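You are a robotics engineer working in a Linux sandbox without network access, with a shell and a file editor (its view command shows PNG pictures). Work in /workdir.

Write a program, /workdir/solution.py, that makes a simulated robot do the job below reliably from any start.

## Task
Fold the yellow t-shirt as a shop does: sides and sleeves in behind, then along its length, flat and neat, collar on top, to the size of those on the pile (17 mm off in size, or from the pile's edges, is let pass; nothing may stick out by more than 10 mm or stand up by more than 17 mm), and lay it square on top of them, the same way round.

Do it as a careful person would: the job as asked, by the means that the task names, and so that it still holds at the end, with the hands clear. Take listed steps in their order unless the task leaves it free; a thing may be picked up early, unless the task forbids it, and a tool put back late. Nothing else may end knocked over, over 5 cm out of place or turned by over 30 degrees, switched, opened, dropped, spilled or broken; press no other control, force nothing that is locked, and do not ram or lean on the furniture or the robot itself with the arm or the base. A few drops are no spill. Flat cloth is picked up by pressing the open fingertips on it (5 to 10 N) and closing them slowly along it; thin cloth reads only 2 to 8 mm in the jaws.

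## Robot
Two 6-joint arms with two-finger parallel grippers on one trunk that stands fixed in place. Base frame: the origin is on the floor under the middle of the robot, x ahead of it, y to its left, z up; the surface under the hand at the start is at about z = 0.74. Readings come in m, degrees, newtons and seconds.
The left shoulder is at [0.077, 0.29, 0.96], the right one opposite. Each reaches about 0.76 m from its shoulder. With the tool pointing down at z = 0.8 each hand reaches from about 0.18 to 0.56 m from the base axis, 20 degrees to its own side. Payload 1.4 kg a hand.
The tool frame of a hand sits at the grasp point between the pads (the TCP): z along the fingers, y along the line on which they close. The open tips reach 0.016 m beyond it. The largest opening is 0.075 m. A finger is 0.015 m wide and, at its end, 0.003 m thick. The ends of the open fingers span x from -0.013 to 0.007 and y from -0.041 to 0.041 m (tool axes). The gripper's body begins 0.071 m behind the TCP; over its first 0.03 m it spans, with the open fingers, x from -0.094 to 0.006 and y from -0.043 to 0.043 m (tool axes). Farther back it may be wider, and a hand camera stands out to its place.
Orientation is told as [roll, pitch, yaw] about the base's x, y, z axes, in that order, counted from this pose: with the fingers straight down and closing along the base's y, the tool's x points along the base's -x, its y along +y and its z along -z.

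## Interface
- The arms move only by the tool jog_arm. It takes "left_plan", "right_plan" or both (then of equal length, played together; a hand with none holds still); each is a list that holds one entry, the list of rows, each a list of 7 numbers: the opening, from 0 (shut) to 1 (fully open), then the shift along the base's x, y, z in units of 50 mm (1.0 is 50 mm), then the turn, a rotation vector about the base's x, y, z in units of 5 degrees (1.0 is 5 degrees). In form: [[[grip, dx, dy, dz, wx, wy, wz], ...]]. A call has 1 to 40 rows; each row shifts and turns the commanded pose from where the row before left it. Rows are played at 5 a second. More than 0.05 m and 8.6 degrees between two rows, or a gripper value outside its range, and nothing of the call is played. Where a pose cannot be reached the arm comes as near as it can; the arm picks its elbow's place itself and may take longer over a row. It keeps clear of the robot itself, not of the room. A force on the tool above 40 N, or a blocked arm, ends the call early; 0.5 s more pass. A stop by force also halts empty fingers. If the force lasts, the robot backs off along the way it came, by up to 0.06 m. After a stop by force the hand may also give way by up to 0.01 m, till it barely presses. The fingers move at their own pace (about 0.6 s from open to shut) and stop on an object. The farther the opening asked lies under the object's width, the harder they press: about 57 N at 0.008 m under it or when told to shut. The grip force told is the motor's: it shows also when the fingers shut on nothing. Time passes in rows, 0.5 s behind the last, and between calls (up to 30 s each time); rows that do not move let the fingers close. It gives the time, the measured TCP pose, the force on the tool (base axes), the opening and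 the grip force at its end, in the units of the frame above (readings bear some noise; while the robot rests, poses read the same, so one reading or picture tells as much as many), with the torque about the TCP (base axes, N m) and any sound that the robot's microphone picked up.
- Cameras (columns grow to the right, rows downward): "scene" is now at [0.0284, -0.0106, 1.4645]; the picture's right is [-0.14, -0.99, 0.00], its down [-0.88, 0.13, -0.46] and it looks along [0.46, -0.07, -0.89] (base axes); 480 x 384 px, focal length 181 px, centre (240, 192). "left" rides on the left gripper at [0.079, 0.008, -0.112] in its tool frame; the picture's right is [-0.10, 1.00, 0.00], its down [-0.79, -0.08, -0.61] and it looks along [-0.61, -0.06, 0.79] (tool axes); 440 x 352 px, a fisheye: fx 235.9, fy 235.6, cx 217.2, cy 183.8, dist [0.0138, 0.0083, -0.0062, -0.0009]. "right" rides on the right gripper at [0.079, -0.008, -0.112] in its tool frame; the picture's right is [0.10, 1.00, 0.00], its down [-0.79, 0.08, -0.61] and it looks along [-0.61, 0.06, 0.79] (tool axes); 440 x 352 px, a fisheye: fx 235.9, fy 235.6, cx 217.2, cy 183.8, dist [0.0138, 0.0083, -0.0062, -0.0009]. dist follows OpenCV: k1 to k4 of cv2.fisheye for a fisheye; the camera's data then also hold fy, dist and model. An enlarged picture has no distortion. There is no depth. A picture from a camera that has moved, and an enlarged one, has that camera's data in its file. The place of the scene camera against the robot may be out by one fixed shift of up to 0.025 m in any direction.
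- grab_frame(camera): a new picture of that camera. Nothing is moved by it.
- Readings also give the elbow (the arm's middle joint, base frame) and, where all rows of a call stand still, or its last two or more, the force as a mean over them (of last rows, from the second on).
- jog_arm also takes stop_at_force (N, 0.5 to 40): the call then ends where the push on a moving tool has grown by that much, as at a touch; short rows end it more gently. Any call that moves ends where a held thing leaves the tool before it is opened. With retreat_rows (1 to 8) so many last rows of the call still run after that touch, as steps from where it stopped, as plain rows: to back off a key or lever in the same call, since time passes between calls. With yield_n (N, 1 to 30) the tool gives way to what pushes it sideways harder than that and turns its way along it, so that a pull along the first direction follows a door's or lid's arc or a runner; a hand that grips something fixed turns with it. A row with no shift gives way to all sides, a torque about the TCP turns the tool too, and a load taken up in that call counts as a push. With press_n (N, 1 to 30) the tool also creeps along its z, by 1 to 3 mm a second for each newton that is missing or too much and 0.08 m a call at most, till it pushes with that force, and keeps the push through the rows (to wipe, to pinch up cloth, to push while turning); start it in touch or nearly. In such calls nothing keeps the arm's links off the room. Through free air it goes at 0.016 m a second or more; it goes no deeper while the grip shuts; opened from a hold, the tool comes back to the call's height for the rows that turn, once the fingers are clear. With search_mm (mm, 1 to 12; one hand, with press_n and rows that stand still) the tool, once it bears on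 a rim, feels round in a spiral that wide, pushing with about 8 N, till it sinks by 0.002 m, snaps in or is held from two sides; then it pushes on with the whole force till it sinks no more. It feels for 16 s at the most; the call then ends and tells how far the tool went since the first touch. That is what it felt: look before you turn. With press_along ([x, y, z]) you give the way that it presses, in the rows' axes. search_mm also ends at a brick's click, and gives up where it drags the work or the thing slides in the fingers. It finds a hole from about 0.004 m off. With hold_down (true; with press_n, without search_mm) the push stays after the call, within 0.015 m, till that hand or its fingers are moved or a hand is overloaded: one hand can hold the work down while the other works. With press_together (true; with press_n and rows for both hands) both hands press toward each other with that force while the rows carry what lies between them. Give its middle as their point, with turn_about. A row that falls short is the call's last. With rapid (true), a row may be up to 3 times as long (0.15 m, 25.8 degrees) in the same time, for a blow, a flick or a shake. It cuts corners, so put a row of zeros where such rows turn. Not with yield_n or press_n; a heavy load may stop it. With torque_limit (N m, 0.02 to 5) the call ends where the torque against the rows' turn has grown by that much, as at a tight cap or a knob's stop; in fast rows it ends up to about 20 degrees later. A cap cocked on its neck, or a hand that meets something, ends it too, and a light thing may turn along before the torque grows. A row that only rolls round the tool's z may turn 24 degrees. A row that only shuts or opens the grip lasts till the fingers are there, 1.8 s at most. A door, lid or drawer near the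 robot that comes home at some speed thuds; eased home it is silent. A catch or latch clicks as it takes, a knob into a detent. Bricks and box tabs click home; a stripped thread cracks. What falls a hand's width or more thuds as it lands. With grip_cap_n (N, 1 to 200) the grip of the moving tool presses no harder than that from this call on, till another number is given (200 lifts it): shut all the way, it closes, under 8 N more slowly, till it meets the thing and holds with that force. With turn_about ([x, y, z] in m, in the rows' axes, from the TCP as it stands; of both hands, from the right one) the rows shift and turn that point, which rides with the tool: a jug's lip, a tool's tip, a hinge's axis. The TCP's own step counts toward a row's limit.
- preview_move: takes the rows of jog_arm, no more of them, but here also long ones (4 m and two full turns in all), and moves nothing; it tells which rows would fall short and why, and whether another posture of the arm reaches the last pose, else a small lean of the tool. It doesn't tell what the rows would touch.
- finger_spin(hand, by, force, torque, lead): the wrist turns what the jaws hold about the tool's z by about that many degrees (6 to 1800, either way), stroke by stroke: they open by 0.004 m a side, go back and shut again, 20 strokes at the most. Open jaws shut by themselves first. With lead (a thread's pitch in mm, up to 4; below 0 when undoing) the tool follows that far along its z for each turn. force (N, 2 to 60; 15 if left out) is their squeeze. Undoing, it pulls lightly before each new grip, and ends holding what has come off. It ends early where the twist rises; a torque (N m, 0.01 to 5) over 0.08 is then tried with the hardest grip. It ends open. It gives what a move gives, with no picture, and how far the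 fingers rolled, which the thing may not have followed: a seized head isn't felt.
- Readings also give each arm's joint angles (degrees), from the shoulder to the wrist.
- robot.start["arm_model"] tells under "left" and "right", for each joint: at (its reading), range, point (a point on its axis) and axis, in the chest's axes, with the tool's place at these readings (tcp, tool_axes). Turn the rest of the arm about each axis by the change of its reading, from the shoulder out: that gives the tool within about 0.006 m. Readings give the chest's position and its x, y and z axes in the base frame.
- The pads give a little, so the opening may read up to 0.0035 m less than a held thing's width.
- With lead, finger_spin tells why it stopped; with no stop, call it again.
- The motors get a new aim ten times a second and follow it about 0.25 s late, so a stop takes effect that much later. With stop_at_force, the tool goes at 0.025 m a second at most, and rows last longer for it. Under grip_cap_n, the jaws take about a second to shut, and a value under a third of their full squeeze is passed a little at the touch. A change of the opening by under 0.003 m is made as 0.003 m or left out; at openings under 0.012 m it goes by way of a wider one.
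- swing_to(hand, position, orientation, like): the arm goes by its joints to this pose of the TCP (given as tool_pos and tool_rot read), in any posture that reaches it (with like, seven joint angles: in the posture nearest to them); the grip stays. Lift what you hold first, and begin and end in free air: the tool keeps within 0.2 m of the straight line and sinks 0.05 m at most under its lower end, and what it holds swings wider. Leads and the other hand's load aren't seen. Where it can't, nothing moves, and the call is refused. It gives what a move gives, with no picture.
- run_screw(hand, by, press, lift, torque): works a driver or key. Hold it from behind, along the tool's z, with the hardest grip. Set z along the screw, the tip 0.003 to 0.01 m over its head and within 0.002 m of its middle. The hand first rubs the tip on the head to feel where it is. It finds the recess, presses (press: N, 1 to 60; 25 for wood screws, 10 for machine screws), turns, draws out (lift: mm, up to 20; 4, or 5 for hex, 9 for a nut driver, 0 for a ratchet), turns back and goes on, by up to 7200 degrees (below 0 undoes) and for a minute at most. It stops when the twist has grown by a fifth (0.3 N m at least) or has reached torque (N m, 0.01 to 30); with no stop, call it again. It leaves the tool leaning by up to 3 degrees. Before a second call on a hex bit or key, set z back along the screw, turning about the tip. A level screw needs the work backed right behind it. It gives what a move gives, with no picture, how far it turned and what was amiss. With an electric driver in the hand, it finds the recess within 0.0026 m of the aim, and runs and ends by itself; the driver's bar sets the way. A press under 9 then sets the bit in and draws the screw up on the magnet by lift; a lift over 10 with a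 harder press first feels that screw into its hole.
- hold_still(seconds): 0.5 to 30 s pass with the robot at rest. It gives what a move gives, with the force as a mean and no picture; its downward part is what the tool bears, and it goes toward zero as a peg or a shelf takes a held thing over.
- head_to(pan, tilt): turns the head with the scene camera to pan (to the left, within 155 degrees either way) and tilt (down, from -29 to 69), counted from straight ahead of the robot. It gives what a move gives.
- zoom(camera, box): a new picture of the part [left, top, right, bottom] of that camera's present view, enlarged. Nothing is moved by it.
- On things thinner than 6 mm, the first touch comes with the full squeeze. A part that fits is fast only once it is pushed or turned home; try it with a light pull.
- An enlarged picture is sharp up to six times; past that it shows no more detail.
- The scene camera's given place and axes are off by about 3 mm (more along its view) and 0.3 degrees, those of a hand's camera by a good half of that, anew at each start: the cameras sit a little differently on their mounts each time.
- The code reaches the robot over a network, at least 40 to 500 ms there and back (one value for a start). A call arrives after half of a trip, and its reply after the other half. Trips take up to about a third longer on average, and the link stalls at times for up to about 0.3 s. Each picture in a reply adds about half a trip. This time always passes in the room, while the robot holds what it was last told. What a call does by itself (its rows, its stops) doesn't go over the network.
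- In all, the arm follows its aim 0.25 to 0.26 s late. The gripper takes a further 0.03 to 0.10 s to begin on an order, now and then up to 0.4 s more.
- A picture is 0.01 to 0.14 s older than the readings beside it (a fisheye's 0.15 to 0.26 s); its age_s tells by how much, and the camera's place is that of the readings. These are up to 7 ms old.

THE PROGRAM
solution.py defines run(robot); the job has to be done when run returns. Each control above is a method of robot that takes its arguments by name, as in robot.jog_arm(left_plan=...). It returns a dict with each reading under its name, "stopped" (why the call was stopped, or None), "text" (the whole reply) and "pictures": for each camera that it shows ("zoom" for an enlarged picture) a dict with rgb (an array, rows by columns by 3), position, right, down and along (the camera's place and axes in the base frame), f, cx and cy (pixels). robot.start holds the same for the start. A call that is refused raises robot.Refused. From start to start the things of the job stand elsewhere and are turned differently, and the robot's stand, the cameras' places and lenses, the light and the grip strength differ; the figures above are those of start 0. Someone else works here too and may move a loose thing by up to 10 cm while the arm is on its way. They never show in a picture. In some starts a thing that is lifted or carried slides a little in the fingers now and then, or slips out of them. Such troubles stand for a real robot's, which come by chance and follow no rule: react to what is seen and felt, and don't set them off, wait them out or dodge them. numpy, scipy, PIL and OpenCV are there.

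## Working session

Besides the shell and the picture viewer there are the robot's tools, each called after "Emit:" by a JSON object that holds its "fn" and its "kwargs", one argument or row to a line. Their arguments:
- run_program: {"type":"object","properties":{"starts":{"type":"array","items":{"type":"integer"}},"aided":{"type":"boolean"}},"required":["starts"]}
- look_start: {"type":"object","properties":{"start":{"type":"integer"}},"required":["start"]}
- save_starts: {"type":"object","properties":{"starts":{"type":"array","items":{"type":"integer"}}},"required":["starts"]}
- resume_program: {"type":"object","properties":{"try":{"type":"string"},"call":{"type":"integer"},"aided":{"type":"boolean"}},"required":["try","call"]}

Start 0 reads:
time_s: 0.0
left_tool_pos: [0.3061, 0.1372, 0.9835]
left_tool_rot: [0.3, -0.6, -0.2]
left_ft_force: [0.6, 0.2, -0.8]
left_wrist_torque: [0.01, 0.0, -0.01]
left_opening: 0.0749
left_grasp_force: 0.1
left_joint angles: [29.7, 13.0, 0.0, 89.1, 77.5, 90.6, 29.5]
left_elbow: [0.1291, 0.2609, 1.2171]
right_tool_pos: [0.3188, -0.1016, 0.9534]
right_tool_rot: [0.5, -0.6, 0.3]
right_ft_force: [0.6, -0.7, -0.4]
right_wrist_torque: [-0.02, 0.0, -0.02]
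right_opening: 0.0749
right_grasp_force: 0.0
right_joint angles: [33.2, 19.2, 0.0, 88.0, 72.0, 89.9, 32.9]
right_elbow: [0.15, -0.2411, 1.209]
chest position: [-0.0002, 0.0001, 0.9601]
chest axes: [[1.0, 0.0004, 0.0], [-0.0004, 1.0, 0.0], [0.0, 0.0, 1.0]]
head pan, tilt: [-8.1, 62.6]
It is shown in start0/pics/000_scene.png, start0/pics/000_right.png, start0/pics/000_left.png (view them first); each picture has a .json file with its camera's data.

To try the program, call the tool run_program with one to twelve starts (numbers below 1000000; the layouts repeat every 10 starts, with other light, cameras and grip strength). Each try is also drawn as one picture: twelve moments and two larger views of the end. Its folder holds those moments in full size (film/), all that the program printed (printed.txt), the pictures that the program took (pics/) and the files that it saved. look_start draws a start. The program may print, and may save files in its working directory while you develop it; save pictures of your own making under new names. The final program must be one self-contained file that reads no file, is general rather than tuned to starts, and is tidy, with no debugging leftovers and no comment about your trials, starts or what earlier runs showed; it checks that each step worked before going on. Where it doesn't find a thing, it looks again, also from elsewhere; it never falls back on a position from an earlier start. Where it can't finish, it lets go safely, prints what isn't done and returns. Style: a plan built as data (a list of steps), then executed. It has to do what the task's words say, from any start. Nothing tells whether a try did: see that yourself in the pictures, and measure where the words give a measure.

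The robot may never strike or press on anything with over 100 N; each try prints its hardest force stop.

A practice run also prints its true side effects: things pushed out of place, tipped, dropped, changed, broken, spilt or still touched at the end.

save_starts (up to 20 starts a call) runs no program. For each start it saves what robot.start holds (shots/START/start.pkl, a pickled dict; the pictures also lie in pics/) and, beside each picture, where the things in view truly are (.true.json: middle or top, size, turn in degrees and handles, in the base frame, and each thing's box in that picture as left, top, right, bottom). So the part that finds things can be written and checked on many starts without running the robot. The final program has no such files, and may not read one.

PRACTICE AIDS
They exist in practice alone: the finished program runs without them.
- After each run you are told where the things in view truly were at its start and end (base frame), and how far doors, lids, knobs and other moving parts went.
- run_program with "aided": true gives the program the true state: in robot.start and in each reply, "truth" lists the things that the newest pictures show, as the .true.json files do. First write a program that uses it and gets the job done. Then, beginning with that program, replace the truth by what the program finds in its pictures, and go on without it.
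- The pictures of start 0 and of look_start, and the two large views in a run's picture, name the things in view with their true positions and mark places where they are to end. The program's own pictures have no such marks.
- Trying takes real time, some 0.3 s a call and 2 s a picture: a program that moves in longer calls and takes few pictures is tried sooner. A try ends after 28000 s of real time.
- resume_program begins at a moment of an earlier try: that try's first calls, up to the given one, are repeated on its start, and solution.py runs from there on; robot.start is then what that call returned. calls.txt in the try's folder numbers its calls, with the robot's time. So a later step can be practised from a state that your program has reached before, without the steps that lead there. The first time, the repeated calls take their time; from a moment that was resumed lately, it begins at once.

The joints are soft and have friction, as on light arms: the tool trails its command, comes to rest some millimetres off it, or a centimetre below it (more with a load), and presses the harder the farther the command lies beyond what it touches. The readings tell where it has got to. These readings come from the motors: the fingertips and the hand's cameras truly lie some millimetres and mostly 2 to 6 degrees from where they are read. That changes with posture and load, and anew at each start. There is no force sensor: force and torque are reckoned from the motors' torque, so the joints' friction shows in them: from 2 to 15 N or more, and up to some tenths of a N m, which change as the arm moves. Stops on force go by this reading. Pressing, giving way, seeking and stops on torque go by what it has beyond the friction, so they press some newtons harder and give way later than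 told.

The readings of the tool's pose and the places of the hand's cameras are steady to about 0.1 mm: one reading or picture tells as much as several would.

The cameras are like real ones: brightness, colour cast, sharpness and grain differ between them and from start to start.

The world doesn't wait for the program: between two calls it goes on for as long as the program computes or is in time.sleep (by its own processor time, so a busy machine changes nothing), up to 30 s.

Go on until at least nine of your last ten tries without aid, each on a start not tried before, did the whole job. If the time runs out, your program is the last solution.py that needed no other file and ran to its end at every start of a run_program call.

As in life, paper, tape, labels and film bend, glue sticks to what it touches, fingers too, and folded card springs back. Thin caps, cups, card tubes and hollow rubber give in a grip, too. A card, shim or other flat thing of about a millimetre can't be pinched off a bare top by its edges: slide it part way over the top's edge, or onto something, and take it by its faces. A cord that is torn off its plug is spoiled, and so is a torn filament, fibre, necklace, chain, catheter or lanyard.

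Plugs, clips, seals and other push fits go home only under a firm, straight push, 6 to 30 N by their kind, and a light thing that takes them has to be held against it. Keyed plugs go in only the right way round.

```bash
cd /workdir; ls -laR . | head -50; cat start0/pics/*.json; nproc; free -g; python3 -V; pip list 2>/dev/null
```

```text
.:
total 16
drwxr-xr-x  4 agent agent 4096 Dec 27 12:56 .
drwxr-xr-x 22 root  root  4096 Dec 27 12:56 ..
drwxr-xr-x  2 agent agent 4096 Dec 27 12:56 pics
drwxr-xr-x  3 agent agent 4096 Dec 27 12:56 start0

./pics:
total 8
drwxr-xr-x 2 agent agent 4096 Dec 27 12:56 .
drwxr-xr-x 4 agent agent 4096 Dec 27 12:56 ..

./start0:
total 12
drwxr-xr-x 3 agent agent 4096 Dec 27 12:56 .
drwxr-xr-x 4 agent agent 4096 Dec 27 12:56 ..
drwxr-xr-x 2 agent agent 4096 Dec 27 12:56 pics

./start0/pics:
total 784
drwxr-xr-x 2 agent agent   4096 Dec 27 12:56 .
drwxr-xr-x 3 agent agent   4096 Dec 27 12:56 ..
-rw-r--r-- 1 agent agent    274 Jan  1  1970 000_left.json
-rw-r--r-- 1 agent agent 250306 Jan  1  1970 000_left.png
-rw-r--r-- 1 agent agent    274 Jan  1  1970 000_right.json
-rw-r--r-- 1 agent agent 216224 Jan  1  1970 000_right.png
-rw-r--r-- 1 agent agent    197 Jan  1  1970 000_scene.json
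-rw-r--r-- 1 agent agent 309927 Jan  1  1970 000_scene.png
{"position": [0.2268, 0.1451, 1.0949], "right": [0.1005, 0.9949, 0.0055], "down": [0.7795, -0.0822, 0.621], "along": [0.6183, -0.0581, -0.7838], "f": 235.9, "cx": 217.2, "cy": 183.8, "fy": 235.6, "dist": [0.0138, 0.0083, -0.0062, -0.0009], "model": "fisheye", "age_s": 0.18}{"position": [0.2384, -0.1112, 1.0652], "right": [-0.1035, 0.9946, 0.005], "down": [0.7796, 0.078, 0.6214], "along": [0.6177, 0.0682, -0.7834], "f": 235.9, "cx": 217.2, "cy": 183.8, "fy": 235.6, "dist": [0.0138, 0.0083, -0.0062, -0.0009], "model": "fisheye", "age_s": 0.164}{"position": [0.0284, -0.0106, 1.4645], "right": [-0.1412, -0.99, 0.0], "down": [-0.8787, 0.1253, -0.4606], "along": [0.4559, -0.065, -0.8876], "f": 181.2, "cx": 240.0, "cy": 192.0, "age_s": 0.053}2
               total        used        free      shared  buff/cache   available
Mem:               3           0           3           0           0           3
Swap:              0           0           0
Python 3.13.15
```

View /workdir/start0/pics/000_scene.png

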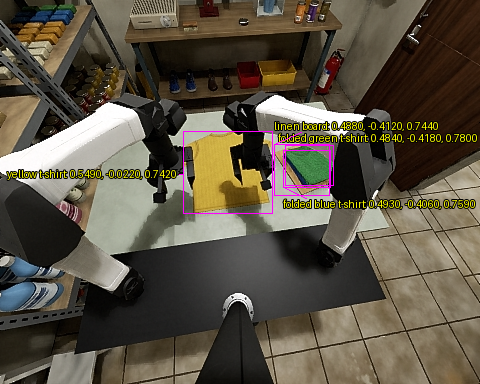

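View /workdir/start0/pics/000_right.png

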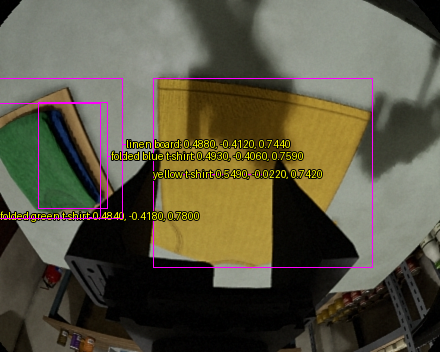

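View /workdir/start0/pics/000_left.png

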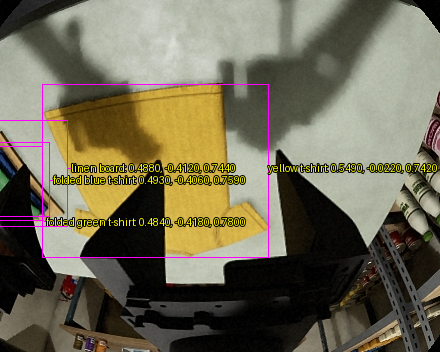

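Emit:
{"fn": "save_starts", "kwargs": {
  "starts": [0,1,2,3,4,5,6,7,8,9,10,11,12,13,14,15,16,17,18,19]
}}

```text
shots/0: start.pkl, pics/000_scene.true.json, pics/000_right.true.json, pics/000_left.true.json
shots/1: start.pkl, pics/000_scene.true.json, pics/000_right.true.json, pics/000_left.true.json
shots/2: start.pkl, pics/000_scene.true.json, pics/000_right.true.json, pics/000_left.true.json
shots/3: start.pkl, pics/000_scene.true.json, pics/000_right.true.json, pics/000_left.true.json
shots/4: start.pkl, pics/000_scene.true.json, pics/000_right.true.json, pics/000_left.true.json
shots/5: start.pkl, pics/000_scene.true.json, pics/000_right.true.json, pics/000_left.true.json
shots/6: start.pkl, pics/000_scene.true.json, pics/000_right.true.json, pics/000_left.true.json
shots/7: start.pkl, pics/000_scene.true.json, pics/000_right.true.json, pics/000_left.true.json
shots/8: start.pkl, pics/000_scene.true.json, pics/000_right.true.json, pics/000_left.true.json
shots/9: start.pkl, pics/000_scene.true.json, pics/000_right.true.json, pics/000_left.true.json
shots/10: start.pkl, pics/000_scene.true.json, pics/000_right.true.json, pics/000_left.true.json
shots/11: start.pkl, pics/000_scene.true.json, pics/000_right.true.json, pics/000_left.true.json
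shots/12: start.pkl, pics/000_scene.true.json, pics/000_right.true.json, pics/000_left.true.json
shots/13: start.pkl, pics/000_scene.true.json, pics/000_right.true.json, pics/000_left.true.json
shots/14: start.pkl, pics/000_scene.true.json, pics/000_right.true.json, pics/000_left.true.json
shots/15: start.pkl, pics/000_scene.true.json, pics/000_right.true.json, pics/000_left.true.json
shots/16: start.pkl, pics/000_scene.true.json, pics/000_right.true.json, pics/000_left.true.json
shots/17: start.pkl, pics/000_scene.true.json, pics/000_right.true.json, pics/000_left.true.json
shots/18: start.pkl, pics/000_scene.true.json, pics/000_right.true.json, pics/000_left.true.json
shots/19: start.pkl, pics/000_scene.true.json, pics/000_right.true.json, pics/000_left.true.json
```

Emit:
{"fn": "look_start", "kwargs": {
  "start": 1
}}

```text
time_s: 0.0
left_tool_pos: [0.2919, 0.1614, 1.0133]
left_tool_rot: [-0.8, -0.2, 0.0]
left_ft_force: [0.5, 0.5, -0.2]
left_wrist_torque: [-0.02, 0.02, -0.02]
left_opening: 0.0749
left_grasp_force: 0.0
left_joint angles: [26.3, 8.0, 0.0, 88.4, 83.2, 89.4, 26.3]
left_elbow: [0.111, 0.275, 1.2211]
right_tool_pos: [0.3172, -0.1091, 0.98]
right_tool_rot: [0.7, -0.9, 0.2]
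right_ft_force: [0.1, -0.1, -0.2]
right_wrist_torque: [0.02, -0.01, -0.02]
right_opening: 0.0749
right_grasp_force: 0.1
right_joint angles: [32.3, 17.6, 0.0, 84.1, 77.2, 89.9, 32.1]
right_elbow: [0.144, -0.2471, 1.2121]
chest position: [-0.0, 0.0002, 0.9599]
chest axes: [[1.0, 0.0004, 0.0], [-0.0004, 1.0, 0.0], [0.0, 0.0, 1.0]]
head pan, tilt: [-5.0, 64.1]
pictures: runs/002_start1/pics/000_scene.png, runs/002_start1/pics/000_right.png, runs/002_start1/pics/000_left.png
```

```bash
cd /workdir; cat shots/0/pics/000_scene.true.json; echo; python3 -c "
import pickle,json
s=pickle.load(open('shots/0/start.pkl','rb'))
for k,v in s.items():
    if k=='pictures':
        for c,p in v.items(): print(c,{a:(b if a!='rgb' else b.shape) for a,b in p.items()})
    else: print(k,repr(v))
for i in range(20):
    t=json.load(open(f'shots/{i}/pics/000_scene.true.json'))
    print(i,json.dumps(t))
"; python3 -c "import cv2,scipy,numpy;print(cv2.__version__,scipy.__version__,numpy.__version__)"; python3 -c "import matplotlib"; python3 -c "import torch"
```

```text
{"time_s": 0.0, "things": [{"name": "yellow t-shirt", "centre": [0.549, -0.022, 0.742], "corners": [[0.316, 0.142, 0.742], [0.32, -0.191, 0.742], [0.667, -0.273, 0.743], [0.661, 0.232, 0.743]], "top_z": 0.748, "own_corners": [[0.32, -0.191, 0.742], [0.316, 0.142, 0.742], [0.661, 0.232, 0.743], [0.667, -0.273, 0.743]], "lies_open": 1.0, "neck": [0.752, -0.019, 0.742], "box": [183, 131, 272, 213]}, {"name": "folded green t-shirt", "centre": [0.484, -0.418, 0.78], "size": [0.189, 0.229, 0.021], "yaw": -74.0, "tilt": 0, "foot_top_z": [0.77, 0.791], "box": [285, 145, 333, 185]}, {"name": "folded blue t-shirt", "centre": [0.493, -0.406, 0.759], "size": [0.189, 0.229, 0.021], "yaw": -76.0, "tilt": 0, "foot_top_z": [0.747, 0.771], "box":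 [283, 150, 330, 187]}, {"name": "linen board", "centre": [0.488, -0.412, 0.744], "size": [0.22, 0.26, 0.009], "yaw": -75.0, "tilt": 0, "foot_top_z": [0.74, 0.749], "box": [274, 144, 329, 195]}]}
stopped None
text 'time_s: 0.0\nleft_tool_pos: [0.3061, 0.1372, 0.9835]\nleft_tool_rot: [0.3, -0.6, -0.2]\nleft_ft_force: [0.6, 0.2, -0.8]\nleft_wrist_torque: [0.01, 0.0, -0.01]\nleft_opening: 0.0749\nleft_grasp_force: 0.1\nleft_joint angles: [29.7, 13.0, 0.0, 89.1, 77.5, 90.6, 29.5]\nleft_elbow: [0.1291, 0.2609, 1.2171]\nright_tool_pos: [0.3188, -0.1016, 0.9534]\nright_tool_rot: [0.5, -0.6, 0.3]\nright_ft_force: [0.6, -0.7, -0.4]\nright_wrist_torque: [-0.02, 0.0, -0.02]\nright_opening: 0.0749\nright_grasp_force: 0.0\nright_joint angles: [33.2, 19.2, 0.0, 88.0, 72.0, 89.9, 32.9]\nright_elbow: [0.15, -0.2411, 1.209]\nchest position: [-0.0002, 0.0001, 0.9601]\nchest axes: [[1.0, 0.0004, 0.0], [-0.0004, 1.0, 0.0], [0.0, 0.0, 1.0]]\nhead pan, tilt: [-8.1, 62.6]'
time_s 0.0
left_tool_pos [0.3061, 0.1372, 0.9835]
left_tool_rot [0.3, -0.6, -0.2]
left_ft_force [0.6, 0.2, -0.8]
left_wrist_torque [0.01, 0.0, -0.01]
left_opening 0.0749
left_grasp_force 0.1
left_joint angles [29.7, 13.0, 0.0, 89.1, 77.5, 90.6, 29.5]
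left_elbow [0.1291, 0.2609, 1.2171]
right_tool_pos [0.3188, -0.1016, 0.9534]
right_tool_rot [0.5, -0.6, 0.3]
right_ft_force [0.6, -0.7, -0.4]
right_wrist_torque [-0.02, 0.0, -0.02]
right_opening 0.0749
right_grasp_force 0.0
right_joint angles [33.2, 19.2, 0.0, 88.0, 72.0, 89.9, 32.9]
right_elbow [0.15, -0.2411, 1.209]
chest position [-0.0002, 0.0001, 0.9601]
chest axes [[1.0, 0.0004, 0.0], [-0.0004, 1.0, 0.0], [0.0, 0.0, 1.0]]
head pan, tilt [-8.1, 62.6]
scene {'position': array([ 0.0284, -0.0106,  1.4645]), 'right': array([-0.1412, -0.99  ,  0.    ]), 'down': array([-0.8787,  0.1253, -0.4606]), 'along': array([ 0.4559, -0.065 , -0.8876]), 'f': 181.2, 'cx': 240.0, 'cy': 192.0, 'age_s': 0.053, 'rgb': (384, 480, 3)}
right {'position': array([ 0.2384, -0.1112,  1.0652]), 'right': array([-0.1035,  0.9946,  0.005 ]), 'down': array([0.7796, 0.078 , 0.6214]), 'along': array([ 0.6177,  0.0682, -0.7834]), 'f': 235.9, 'cx': 217.2, 'cy': 183.8, 'fy': 235.6, 'dist': array([ 0.0138,  0.0083, -0.0062, -0.0009]), 'model': 'fisheye', 'age_s': 0.164, 'rgb': (352, 440, 3)}
left {'position': array([0.2268, 0.1451, 1.0949]), 'right': array([0.1005, 0.9949, 0.0055]), 'down': array([ 0.7795, -0.0822,  0.621 ]), 'along': array([ 0.6183, -0.0581, -0.7838]), 'f': 235.9, 'cx': 217.2, 'cy': 183.8, 'fy': 235.6, 'dist': array([ 0.0138,  0.0083, -0.0062, -0.0009]), 'model': 'fisheye', 'age_s': 0.18, 'rgb': (352, 440, 3)}
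arm_model {'left': {'at': [29.66, 12.97, 0.0, 89.15, 77.5, 90.59, 29.46], 'range': [[-148.0, 173.0], [-88.0, 118.0], [0.0, 0.0], [2.0, 175.0], [-88.0, 88.0], [2.0, 178.0], [-118.0, 118.0]], 'point': [[0.06, 0.3, -0.0409], [0.0774, 0.2901, 0.0], [0.0774, 0.2901, 0.0], [0.1289, 0.2608, 0.2573], [0.348, 0.136, 0.2645], [0.3827, 0.1162, 0.1908], [0.3488, 0.136, 0.1552]], 'axis': [[0.0, 0.0, -1.0], [0.4948, 0.869, 0.0], [0.0, 0.0, 0.0], [0.4948, 0.869, 0.0], [0.4948, 0.869, 0.0], [0.869, -0.4948, 0.0066], [-0.0108, -0.0056, 0.9999]], 'slides': [False, False, False, False, False, False, False], 'tcp': [0.3062, 0.1369, 0.0237], 'tool_axes': [[-0.9999, 0.0035, -0.0108], [0.0034, 1.0, 0.0057], [0.0108, 0.0056, -0.9999]]}, 'right': {'at': [33.23, 19.23, 0.0, 87.98, 72.05, 89.94, 32.92], 'range': [[-148.0, 173.0], [-88.0, 118.0], [0.0, 0.0], [2.0, 175.0], [-88.0, 88.0], [2.0, 178.0], [-118.0, 118.0]], 'point': [[0.06, -0.3, -0.0409], [0.0767, -0.289, 0.0], [0.0767, -0.289, 0.0], [0.1494, -0.2414, 0.2493], [0.3601, -0.1034, 0.2341], [0.3939, -0.0812, 0.1606], [0.3612, -0.1026, 0.1248]], 'axis': [[0.0, 0.0, 1.0], [-0.548, 0.8365, 0.0], [0.0, 0.0, 0.0], [-0.548, 0.8365, 0.0], [-0.548, 0.8365, 0.0], [-0.8364, -0.5479, -0.013], [0.0103, 0.008, -0.9999]], 'slides': [False, False, False, False, False, False, False], 'tcp': [0.3186, -0.1018, -0.0066], 'tool_axes': [[-0.9999, -0.0054, -0.0104], [-0.0055, 1.0, 0.0079], [0.0103, 0.008, -0.9999]]}}
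0 {"time_s": 0.0, "things": [{"name": "yellow t-shirt", "centre": [0.549, -0.022, 0.742], "corners": [[0.316, 0.142, 0.742], [0.32, -0.191, 0.742], [0.667, -0.273, 0.743], [0.661, 0.232, 0.743]], "top_z": 0.748, "own_corners": [[0.32, -0.191, 0.742], [0.316, 0.142, 0.742], [0.661, 0.232, 0.743], [0.667, -0.273, 0.743]], "lies_open": 1.0, "neck": [0.752, -0.019, 0.742], "box": [183, 131, 272, 213]}, {"name": "folded green t-shirt", "centre": [0.484, -0.418, 0.78], "size": [0.189, 0.229, 0.021], "yaw": -74.0, "tilt": 0, "foot_top_z": [0.77, 0.791], "box": [285, 145, 333, 185]}, {"name": "folded blue t-shirt", "centre": [0.493, -0.406, 0.759], "size": [0.189, 0.229, 0.021], "yaw": -76.0, "tilt": 0, "foot_top_z": [0.747, 0.771], "box": [283, 150, 330, 187]}, {"name": "linen board", "centre": [0.488, -0.412, 0.744], "size": [0.22, 0.26, 0.009], "yaw": -75.0, "tilt": 0, "foot_top_z": [0.74, 0.749], "box": [274, 144, 329, 195]}]}
1 {"time_s": 0.0, "things": [{"name": "yellow t-shirt", "centre": [0.525, 0.045, 0.742], "corners": [[0.255, -0.048, 0.742], [0.563, -0.229, 0.743], [0.707, 0.255, 0.743], [0.35, 0.271, 0.742]], "top_z": 0.749, "own_corners": [[0.255, -0.048, 0.742], [0.35, 0.271, 0.742], [0.707, 0.255, 0.743], [0.563, -0.229, 0.743]], "lies_open": 1.0, "neck": [0.719, -0.012, 0.742], "box": [165, 124, 274, 216]}, {"name": "folded green t-shirt", "centre": [0.436, -0.368, 0.78], "size": [0.189, 0.229, 0.021], "yaw": -77.0, "tilt": 0, "foot_top_z": [0.77, 0.791], "box": [291, 144, 344, 193]}, {"name": "folded blue t-shirt", "centre": [0.447, -0.356, 0.759], "size": [0.189, 0.229, 0.021], "yaw": -79.0, "tilt": 0, "foot_top_z": [0.747, 0.771], "box": [288, 159, 339, 194]}, {"name": "linen board", "centre": [0.44, -0.363, 0.744], "size": [0.22, 0.26, 0.009], "yaw": -78.0,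 "tilt": 0, "foot_top_z": [0.74, 0.749], "box": [286, 142, 347, 203]}]}
2 {"time_s": 0.0, "things": [{"name": "yellow t-shirt", "centre": [0.525, 0.061, 0.742], "corners": [[0.25, -0.014, 0.742], [0.544, -0.216, 0.743], [0.721, 0.257, 0.743], [0.366, 0.298, 0.742]], "top_z": 0.749, "own_corners": [[0.25, -0.014, 0.742], [0.366, 0.298, 0.742], [0.721, 0.257, 0.743], [0.544, -0.216, 0.743]], "lies_open": 1.0, "neck": [0.715, -0.01, 0.742], "box": [208, 122, 324, 218]}, {"name": "folded green t-shirt", "centre": [0.503, -0.437, 0.78], "size": [0.189, 0.229, 0.021], "yaw": -70.0, "tilt": 0, "foot_top_z": [0.77, 0.791], "box": [361, 165, 409, 213]}, {"name": "folded blue t-shirt", "centre": [0.511, -0.427, 0.759], "size": [0.189, 0.229, 0.021], "yaw": -73.0, "tilt": 0, "foot_top_z": [0.747, 0.771], "box": [356, 191, 394, 213]}, {"name": "linen board", "centre": [0.506, -0.431, 0.744], "size": [0.22, 0.26, 0.009], "yaw": -71.0, "tilt": 0, "foot_top_z": [0.74, 0.749], "box": [354, 164, 409, 219]}]}
3 {"time_s": 0.0, "things": [{"name": "yellow t-shirt", "centre": [0.497, 0.124, 0.742], "corners": [[0.257, 0.278, 0.742], [0.274, -0.055, 0.742], [0.625, -0.123, 0.743], [0.599, 0.381, 0.743]], "top_z": 0.748, "own_corners": [[0.274, -0.055, 0.742], [0.257, 0.278, 0.742], [0.599, 0.381, 0.743], [0.625, -0.123, 0.743]], "lies_open": 1.0, "neck": [0.7, 0.134, 0.742], "box": [209, 135, 311, 225]}, {"name": "folded green t-shirt", "centre": [0.451, -0.359, 0.78], "size": [0.189, 0.229, 0.021], "yaw": -102.0, "tilt": 0, "foot_top_z": [0.77, 0.791], "box": [341, 183, 397, 243]}, {"name": "folded blue t-shirt", "centre": [0.46, -0.36, 0.759], "size": [0.189, 0.229, 0.021], "yaw": -105.0, "tilt": 0, "foot_top_z": [0.747, 0.771], "box": [337, 184, 377, 242]}, {"name": "linen board", "centre":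 [0.457, -0.355, 0.744], "size": [0.22, 0.26, 0.009], "yaw": -104.0, "tilt": 0, "foot_top_z": [0.74, 0.749], "box": [327, 177, 385, 252]}]}
4 {"time_s": 0.0, "things": [{"name": "yellow t-shirt", "centre": [0.497, 0.01, 0.742], "corners": [[0.245, 0.144, 0.742], [0.29, -0.186, 0.742], [0.645, -0.225, 0.743], [0.577, 0.275, 0.743]], "top_z": 0.748, "own_corners": [[0.29, -0.186, 0.742], [0.245, 0.144, 0.742], [0.577, 0.275, 0.743], [0.645, -0.225, 0.743]], "lies_open": 1.0, "neck": [0.698, 0.037, 0.742], "box": [183, 121, 307, 231]}, {"name": "folded green t-shirt", "centre": [0.469, -0.4, 0.78], "size": [0.189, 0.229, 0.021], "yaw": -98.0, "tilt": 0, "foot_top_z": [0.77, 0.791], "box": [347, 152, 403, 215]}, {"name": "folded blue t-shirt", "centre": [0.479, -0.404, 0.759], "size": [0.189, 0.229, 0.021], "yaw": -100.0, "tilt": 0, "foot_top_z": [0.747, 0.771], "box": [341, 154, 393, 216]}]}
5 {"time_s": 0.0, "things": [{"name": "yellow t-shirt", "centre": [0.465, 0.051, 0.742], "corners": [[0.186, -0.008, 0.742], [0.468, -0.227, 0.743], [0.671, 0.235, 0.743], [0.32, 0.296, 0.742]], "top_z": 0.748, "own_corners": [[0.186, -0.008, 0.742], [0.32, 0.296, 0.742], [0.671, 0.235, 0.743], [0.468, -0.227, 0.743]], "lies_open": 1.0, "neck": [0.65, -0.031, 0.742], "box": [155, 125, 273, 229]}, {"name": "folded green t-shirt", "centre": [0.433, -0.383, 0.78], "size": [0.189, 0.229, 0.021], "yaw": -89.0, "tilt": 0, "foot_top_z": [0.77, 0.791], "box": [297, 139, 352, 186]}, {"name": "folded blue t-shirt", "centre": [0.443, -0.379, 0.759], "size": [0.189, 0.229, 0.021], "yaw": -91.0, "tilt": 0, "foot_top_z": [0.747, 0.771], "box": [295, 145, 344, 187]}, {"name": "linen board", "centre": [0.438, -0.378, 0.744], "size": [0.22, 0.26, 0.009], "yaw": -90.0, "tilt": 0, "foot_top_z": [0.74, 0.749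], "box": [288, 138, 354, 194]}]}
6 {"time_s": 0.0, "things": [{"name": "yellow t-shirt", "centre": [0.473, 0.041, 0.742], "corners": [[0.22, 0.173, 0.742], [0.267, -0.157, 0.742], [0.622, -0.193, 0.743], [0.551, 0.307, 0.743]], "top_z": 0.748, "own_corners": [[0.267, -0.157, 0.742], [0.22, 0.173, 0.742], [0.551, 0.307, 0.743], [0.622, -0.193, 0.743]], "lies_open": 1.0, "neck": [0.674, 0.07, 0.742], "box": [175, 139, 283, 235]}, {"name": "folded green t-shirt", "centre": [0.513, -0.392, 0.78], "size": [0.189, 0.229, 0.021], "yaw": -93.0, "tilt": 0, "foot_top_z": [0.77, 0.791], "box": [318, 148, 360, 191]}, {"name": "folded blue t-shirt", "centre": [0.523, -0.392, 0.759], "size": [0.189, 0.229, 0.021], "yaw": -96.0, "tilt": 0, "foot_top_z": [0.747, 0.771], "box": [314, 181, 354, 193]}, {"name": "linen board", "centre": [0.519, -0.388, 0.744], "size": [0.22, 0.26, 0.009], "yaw": -94.0, "tilt": 0, "foot_top_z": [0.74, 0.749], "box": [306, 147, 362, 199]}]}
7 {"time_s": 0.0, "things": [{"name": "yellow t-shirt", "centre": [0.481, 0.055, 0.742], "corners": [[0.239, -0.095, 0.742], [0.578, -0.205, 0.743], [0.613, 0.298, 0.743], [0.262, 0.237, 0.742]], "top_z": 0.749, "own_corners": [[0.239, -0.095, 0.742], [0.262, 0.237, 0.742], [0.613, 0.298, 0.743], [0.578, -0.205, 0.743]], "lies_open": 1.0, "neck": [0.683, 0.04, 0.742], "box": [188, 124, 299, 231]}, {"name": "folded green t-shirt", "centre": [0.473, -0.44, 0.78], "size": [0.189, 0.229, 0.021], "yaw": -120.0, "tilt": 0, "foot_top_z": [0.77, 0.791], "box": [346, 154, 408, 216]}, {"name": "folded blue t-shirt", "centre": [0.482, -0.436, 0.759], "size": [0.189, 0.229, 0.021], "yaw": -122.0, "tilt": 0, "foot_top_z": [0.747, 0.771], "box": [343, 155, 385, 216]}, {"name": "linen board", "centre": [0.48, -0.438, 0.744], "size": [0.22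, 0.26, 0.009], "yaw": -121.0, "tilt": 0, "foot_top_z": [0.74, 0.749], "box": [331, 149, 390, 228]}]}
8 {"time_s": 0.0, "things": [{"name": "yellow t-shirt", "centre": [0.513, 0.041, 0.742], "corners": [[0.239, -0.039, 0.742], [0.537, -0.235, 0.743], [0.705, 0.24, 0.743], [0.35, 0.275, 0.742]], "top_z": 0.748, "own_corners": [[0.239, -0.039, 0.742], [0.35, 0.275, 0.742], [0.705, 0.24, 0.743], [0.537, -0.235, 0.743]], "lies_open": 1.0, "neck": [0.704, -0.027, 0.742], "box": [179, 127, 307, 234]}, {"name": "folded green t-shirt", "centre": [0.412, -0.434, 0.78], "size": [0.189, 0.229, 0.021], "yaw": -89.0, "tilt": 0, "foot_top_z": [0.77, 0.791], "box": [345, 169, 402, 226]}, {"name": "folded blue t-shirt", "centre": [0.422, -0.43, 0.759], "size": [0.189, 0.229, 0.021], "yaw": -92.0, "tilt": 0, "foot_top_z": [0.747, 0.771], "box": [341, 181, 392, 227]}, {"name": "linen board", "centre": [0.417, -0.429, 0.744], "size": [0.22, 0.26, 0.009], "yaw": -91.0, "tilt": 0, "foot_top_z": [0.74, 0.749], "box": [335, 168, 402, 235]}]}
9 {"time_s": 0.0, "things": [{"name": "yellow t-shirt", "centre": [0.549, 0.052, 0.742], "corners": [[0.27, 0.113, 0.742], [0.401, -0.193, 0.742], [0.753, -0.135, 0.743], [0.555, 0.329, 0.743]], "top_z": 0.749, "own_corners": [[0.401, -0.193, 0.742], [0.27, 0.113, 0.742], [0.555, 0.329, 0.743], [0.753, -0.135, 0.743]], "lies_open": 1.0, "neck": [0.735, 0.132, 0.742], "box": [211, 112, 331, 211]}, {"name": "folded green t-shirt", "centre": [0.514, -0.449, 0.78], "size": [0.189, 0.229, 0.021], "yaw": -63.0, "tilt": 0, "foot_top_z": [0.77, 0.791], "box": [378, 165, 450, 225]}, {"name": "folded blue t-shirt", "centre": [0.52, -0.444, 0.759], "size": [0.189, 0.229, 0.021], "yaw": -65.0, "tilt": 0, "foot_top_z": [0.747, 0.771], "box": [373, 167, 404, 224]}, {"name":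 "linen board", "centre": [0.516, -0.442, 0.744], "size": [0.22, 0.26, 0.009], "yaw": -64.0, "tilt": 0, "foot_top_z": [0.74, 0.749], "box": [368, 162, 450, 234]}]}
10 {"time_s": 0.0, "things": [{"name": "yellow t-shirt", "centre": [0.549, -0.022, 0.742], "corners": [[0.316, 0.142, 0.742], [0.32, -0.191, 0.742], [0.667, -0.273, 0.743], [0.661, 0.232, 0.743]], "top_z": 0.748, "own_corners": [[0.32, -0.191, 0.742], [0.316, 0.142, 0.742], [0.661, 0.232, 0.743], [0.667, -0.273, 0.743]], "lies_open": 1.0, "neck": [0.752, -0.019, 0.742], "box": [174, 126, 264, 211]}]}
11 {"time_s": 0.0, "things": [{"name": "yellow t-shirt", "centre": [0.525, 0.045, 0.742], "corners": [[0.255, -0.048, 0.742], [0.563, -0.229, 0.743], [0.707, 0.255, 0.743], [0.35, 0.271, 0.742]], "top_z": 0.749, "own_corners": [[0.255, -0.048, 0.742], [0.35, 0.271, 0.742], [0.707, 0.255, 0.743], [0.563, -0.229, 0.743]], "lies_open": 1.0, "neck": [0.719, -0.012, 0.742], "box": [168, 133, 271, 223]}, {"name": "folded green t-shirt", "centre": [0.436, -0.368, 0.78], "size": [0.189, 0.229, 0.021], "yaw": -77.0, "tilt": 0, "foot_top_z": [0.77, 0.791], "box": [289, 150, 343, 198]}, {"name": "folded blue t-shirt", "centre": [0.447, -0.356, 0.759], "size": [0.189, 0.229, 0.021], "yaw": -79.0, "tilt": 0, "foot_top_z": [0.747, 0.771], "box": [285, 166, 336, 199]}, {"name": "linen board", "centre": [0.44, -0.363, 0.744], "size": [0.22, 0.26, 0.009], "yaw": -78.0, "tilt": 0, "foot_top_z": [0.74, 0.749], "box": [278, 148, 346, 208]}]}
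12 {"time_s": 0.0, "things": [{"name": "yellow t-shirt", "centre": [0.525, 0.061, 0.742], "corners": [[0.25, -0.014, 0.742], [0.544, -0.216, 0.743], [0.721, 0.257, 0.743], [0.366, 0.298, 0.742]], "top_z": 0.749, "own_corners": [[0.25, -0.014, 0.742], [0.366, 0.298, 0.742], [0.721, 0.257, 0.743], [0.544, -0.216, 0.743]], "lies_open": 1.0, "neck": [0.715, -0.01, 0.742], "box": [191, 101, 322, 217]}, {"name": "folded green t-shirt", "centre": [0.503, -0.437, 0.78], "size": [0.189, 0.229, 0.021], "yaw": -70.0, "tilt": 0, "foot_top_z": [0.77, 0.791], "box": [369, 150, 437, 208]}, {"name": "folded blue t-shirt", "centre": [0.511, -0.427, 0.759], "size": [0.189, 0.229, 0.021], "yaw": -73.0, "tilt": 0, "foot_top_z": [0.747, 0.771], "box": [364, 153, 425, 209]}, {"name": "linen board", "centre": [0.506, -0.431, 0.744], "size": [0.22, 0.26, 0.009], "yaw": -71.0, "tilt": 0, "foot_top_z": [0.74, 0.749], "box": [356, 149, 438, 217]}]}
13 {"time_s": 0.0, "things": [{"name": "yellow t-shirt", "centre": [0.497, 0.123, 0.742], "corners": [[0.257, 0.278, 0.742], [0.274, -0.055, 0.742], [0.625, -0.123, 0.743], [0.599, 0.381, 0.743]], "top_z": 0.748, "own_corners": [[0.274, -0.055, 0.742], [0.257, 0.278, 0.742], [0.599, 0.381, 0.743], [0.625, -0.123, 0.743]], "lies_open": 1.0, "neck": [0.7, 0.134, 0.742], "box": [192, 118, 316, 230]}, {"name": "folded green t-shirt", "centre": [0.45, -0.359, 0.78], "size": [0.189, 0.229, 0.021], "yaw": -103.0, "tilt": 0, "foot_top_z": [0.77, 0.791], "box": [354, 176, 422, 249]}, {"name": "folded blue t-shirt", "centre": [0.46, -0.36, 0.759], "size": [0.189, 0.229, 0.021], "yaw": -105.0, "tilt": 0, "foot_top_z": [0.747, 0.771], "box": [349, 177, 397, 248]}, {"name": "linen board", "centre": [0.456, -0.356, 0.744], "size": [0.22, 0.26, 0.009], "yaw": -104.0,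 "tilt": 0, "foot_top_z": [0.74, 0.749], "box": [337, 170, 424, 260]}]}
14 {"time_s": 0.0, "things": [{"name": "yellow t-shirt", "centre": [0.497, 0.01, 0.742], "corners": [[0.245, 0.144, 0.742], [0.29, -0.186, 0.742], [0.645, -0.225, 0.743], [0.577, 0.275, 0.743]], "top_z": 0.748, "own_corners": [[0.29, -0.186, 0.742], [0.245, 0.144, 0.742], [0.577, 0.275, 0.743], [0.645, -0.225, 0.743]], "lies_open": 1.0, "neck": [0.698, 0.037, 0.742], "box": [200, 129, 332, 243]}, {"name": "folded green t-shirt", "centre": [0.469, -0.4, 0.78], "size": [0.189, 0.229, 0.021], "yaw": -98.0, "tilt": 0, "foot_top_z": [0.77, 0.791], "box": [364, 168, 426, 238]}, {"name": "folded blue t-shirt", "centre": [0.479, -0.404, 0.759], "size": [0.189, 0.229, 0.021], "yaw": -100.0, "tilt": 0, "foot_top_z": [0.747, 0.771], "box": [358, 204, 413, 238]}, {"name": "linen board", "centre": [0.475, -0.396, 0.744], "size": [0.22, 0.26, 0.009], "yaw": -99.0, "tilt": 0, "foot_top_z": [0.74, 0.749], "box": [347, 167, 423, 250]}]}
15 {"time_s": 0.0, "things": [{"name": "yellow t-shirt", "centre": [0.465, 0.05, 0.742], "corners": [[0.186, -0.008, 0.742], [0.468, -0.227, 0.743], [0.671, 0.235, 0.743], [0.32, 0.296, 0.742]], "top_z": 0.748, "own_corners": [[0.186, -0.008, 0.742], [0.32, 0.296, 0.742], [0.671, 0.235, 0.743], [0.468, -0.227, 0.743]], "lies_open": 1.0, "neck": [0.65, -0.031, 0.742], "box": [176, 125, 315, 238]}, {"name": "folded green t-shirt", "centre": [0.433, -0.383, 0.78], "size": [0.189, 0.229, 0.021], "yaw": -89.0, "tilt": 0, "foot_top_z": [0.77, 0.791], "box": [334, 156, 390, 211]}, {"name": "folded blue t-shirt", "centre": [0.443, -0.379, 0.759], "size": [0.189, 0.229, 0.021], "yaw": -91.0, "tilt": 0, "foot_top_z": [0.747, 0.771], "box": [333, 168, 379, 212]}, {"name": "linen board", "centre":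 [0.438, -0.378, 0.744], "size": [0.22, 0.26, 0.009], "yaw": -90.0, "tilt": 0, "foot_top_z": [0.74, 0.749], "box": [325, 154, 391, 219]}]}
16 {"time_s": 0.0, "things": [{"name": "yellow t-shirt", "centre": [0.473, 0.041, 0.742], "corners": [[0.22, 0.173, 0.742], [0.267, -0.157, 0.742], [0.622, -0.193, 0.743], [0.551, 0.307, 0.743]], "top_z": 0.748, "own_corners": [[0.267, -0.157, 0.742], [0.22, 0.173, 0.742], [0.551, 0.307, 0.743], [0.622, -0.193, 0.743]], "lies_open": 1.0, "neck": [0.674, 0.069, 0.742], "box": [196, 151, 296, 236]}, {"name": "folded green t-shirt", "centre": [0.513, -0.392, 0.78], "size": [0.189, 0.229, 0.021], "yaw": -93.0, "tilt": 0, "foot_top_z": [0.77, 0.791], "box": [328, 165, 371, 211]}, {"name": "folded blue t-shirt", "centre": [0.523, -0.392, 0.759], "size": [0.189, 0.229, 0.021], "yaw": -96.0, "tilt": 0, "foot_top_z": [0.747, 0.771], "box": [326, 200, 364, 212]}, {"name": "linen board", "centre": [0.518, -0.388, 0.744], "size": [0.22, 0.26, 0.009], "yaw": -94.0, "tilt": 0, "foot_top_z": [0.74, 0.749], "box": [317, 165, 371, 219]}]}
17 {"time_s": 0.0, "things": [{"name": "yellow t-shirt", "centre": [0.481, 0.055, 0.742], "corners": [[0.239, -0.095, 0.742], [0.578, -0.205, 0.743], [0.613, 0.298, 0.743], [0.262, 0.237, 0.742]], "top_z": 0.749, "own_corners": [[0.239, -0.095, 0.742], [0.262, 0.237, 0.742], [0.613, 0.298, 0.743], [0.578, -0.205, 0.743]], "lies_open": 1.0, "neck": [0.683, 0.04, 0.742], "box": [175, 130, 274, 230]}, {"name": "folded green t-shirt", "centre": [0.473, -0.44, 0.78], "size": [0.189, 0.229, 0.021], "yaw": -120.0, "tilt": 0, "foot_top_z": [0.77, 0.791], "box": [321, 144, 374, 197]}, {"name": "folded blue t-shirt", "centre": [0.482, -0.436, 0.759], "size": [0.189, 0.229, 0.021], "yaw": -122.0, "tilt": 0, "foot_top_z": [0.747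, 0.771], "box": [317, 143, 359, 197]}, {"name": "linen board", "centre": [0.48, -0.438, 0.744], "size": [0.22, 0.26, 0.009], "yaw": -121.0, "tilt": 0, "foot_top_z": [0.74, 0.749], "box": [307, 141, 375, 208]}]}
18 {"time_s": 0.0, "things": [{"name": "yellow t-shirt", "centre": [0.513, 0.041, 0.742], "corners": [[0.239, -0.039, 0.742], [0.537, -0.235, 0.743], [0.705, 0.24, 0.743], [0.35, 0.275, 0.742]], "top_z": 0.748, "own_corners": [[0.239, -0.039, 0.742], [0.35, 0.275, 0.742], [0.705, 0.24, 0.743], [0.537, -0.235, 0.743]], "lies_open": 1.0, "neck": [0.704, -0.027, 0.742], "box": [160, 134, 286, 249]}, {"name": "folded green t-shirt", "centre": [0.412, -0.434, 0.78], "size": [0.189, 0.229, 0.021], "yaw": -89.0, "tilt": 0, "foot_top_z": [0.77, 0.791], "box": [333, 169, 400, 226]}, {"name": "folded blue t-shirt", "centre": [0.422, -0.43, 0.759], "size": [0.189, 0.229, 0.021], "yaw": -92.0, "tilt": 0, "foot_top_z": [0.747, 0.771], "box": [330, 173, 388, 226]}, {"name": "linen board", "centre": [0.417, -0.429, 0.744], "size": [0.22, 0.26, 0.009], "yaw": -91.0, "tilt": 0, "foot_top_z": [0.74, 0.749], "box": [322, 168, 402, 233]}]}
19 {"time_s": 0.0, "things": [{"name": "yellow t-shirt", "centre": [0.549, 0.052, 0.742], "corners": [[0.27, 0.113, 0.742], [0.401, -0.193, 0.742], [0.753, -0.135, 0.743], [0.555, 0.329, 0.743]], "top_z": 0.749, "own_corners": [[0.401, -0.193, 0.742], [0.27, 0.113, 0.742], [0.555, 0.329, 0.743], [0.753, -0.135, 0.743]], "lies_open": 1.0, "neck": [0.735, 0.132, 0.742], "box": [168, 113, 311, 230]}, {"name": "folded green t-shirt", "centre": [0.514, -0.449, 0.78], "size": [0.189, 0.229, 0.021], "yaw": -63.0, "tilt": 0, "foot_top_z": [0.77, 0.791], "box": [364, 142, 431, 205]}, {"name": "folded blue t-shirt", "centre": [0.52, -0.444, 0.759], "size":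 [0.189, 0.229, 0.021], "yaw": -65.0, "tilt": 0, "foot_top_z": [0.747, 0.771], "box": [362, 146, 390, 207]}, {"name": "linen board", "centre": [0.516, -0.442, 0.744], "size": [0.22, 0.26, 0.009], "yaw": -64.0, "tilt": 0, "foot_top_z": [0.74, 0.749], "box": [356, 139, 434, 219]}]}
4.12.0 1.16.1 2.3.5Traceback (most recent call last):
  File "<string>", line 1, in <module>
    import matplotlib
ModuleNotFoundError: No module named 'matplotlib'
Traceback (most recent call last):
  File "<string>", line 1, in <module>
    import torch
ModuleNotFoundError: No module named 'torch'
```

```bash
cd /workdir; mkdir -p dev; python3 -c "
import pickle,numpy as np,cv2
ims=[]
for i in range(10):
    s=pickle.load(open(f'shots/{i}/start.pkl','rb'))
    im=s['pictures']['scene']['rgb']
    im=cv2.resize(im[70:270,100:380],None,fx=2,fy=2,interpolation=cv2.INTER_CUBIC)
    cv2.putText(im,str(i),(5,25),0,1,(255,0,0),2)
    ims.append(im)
ims+= [ims[0]*0]*2
M=np.vstack([np.hstack(ims[r*3:r*3+3]) for r in range(4)])
cv2.imwrite('dev/m.png',M[...,::-1])
"
```

```text
(no output)
```

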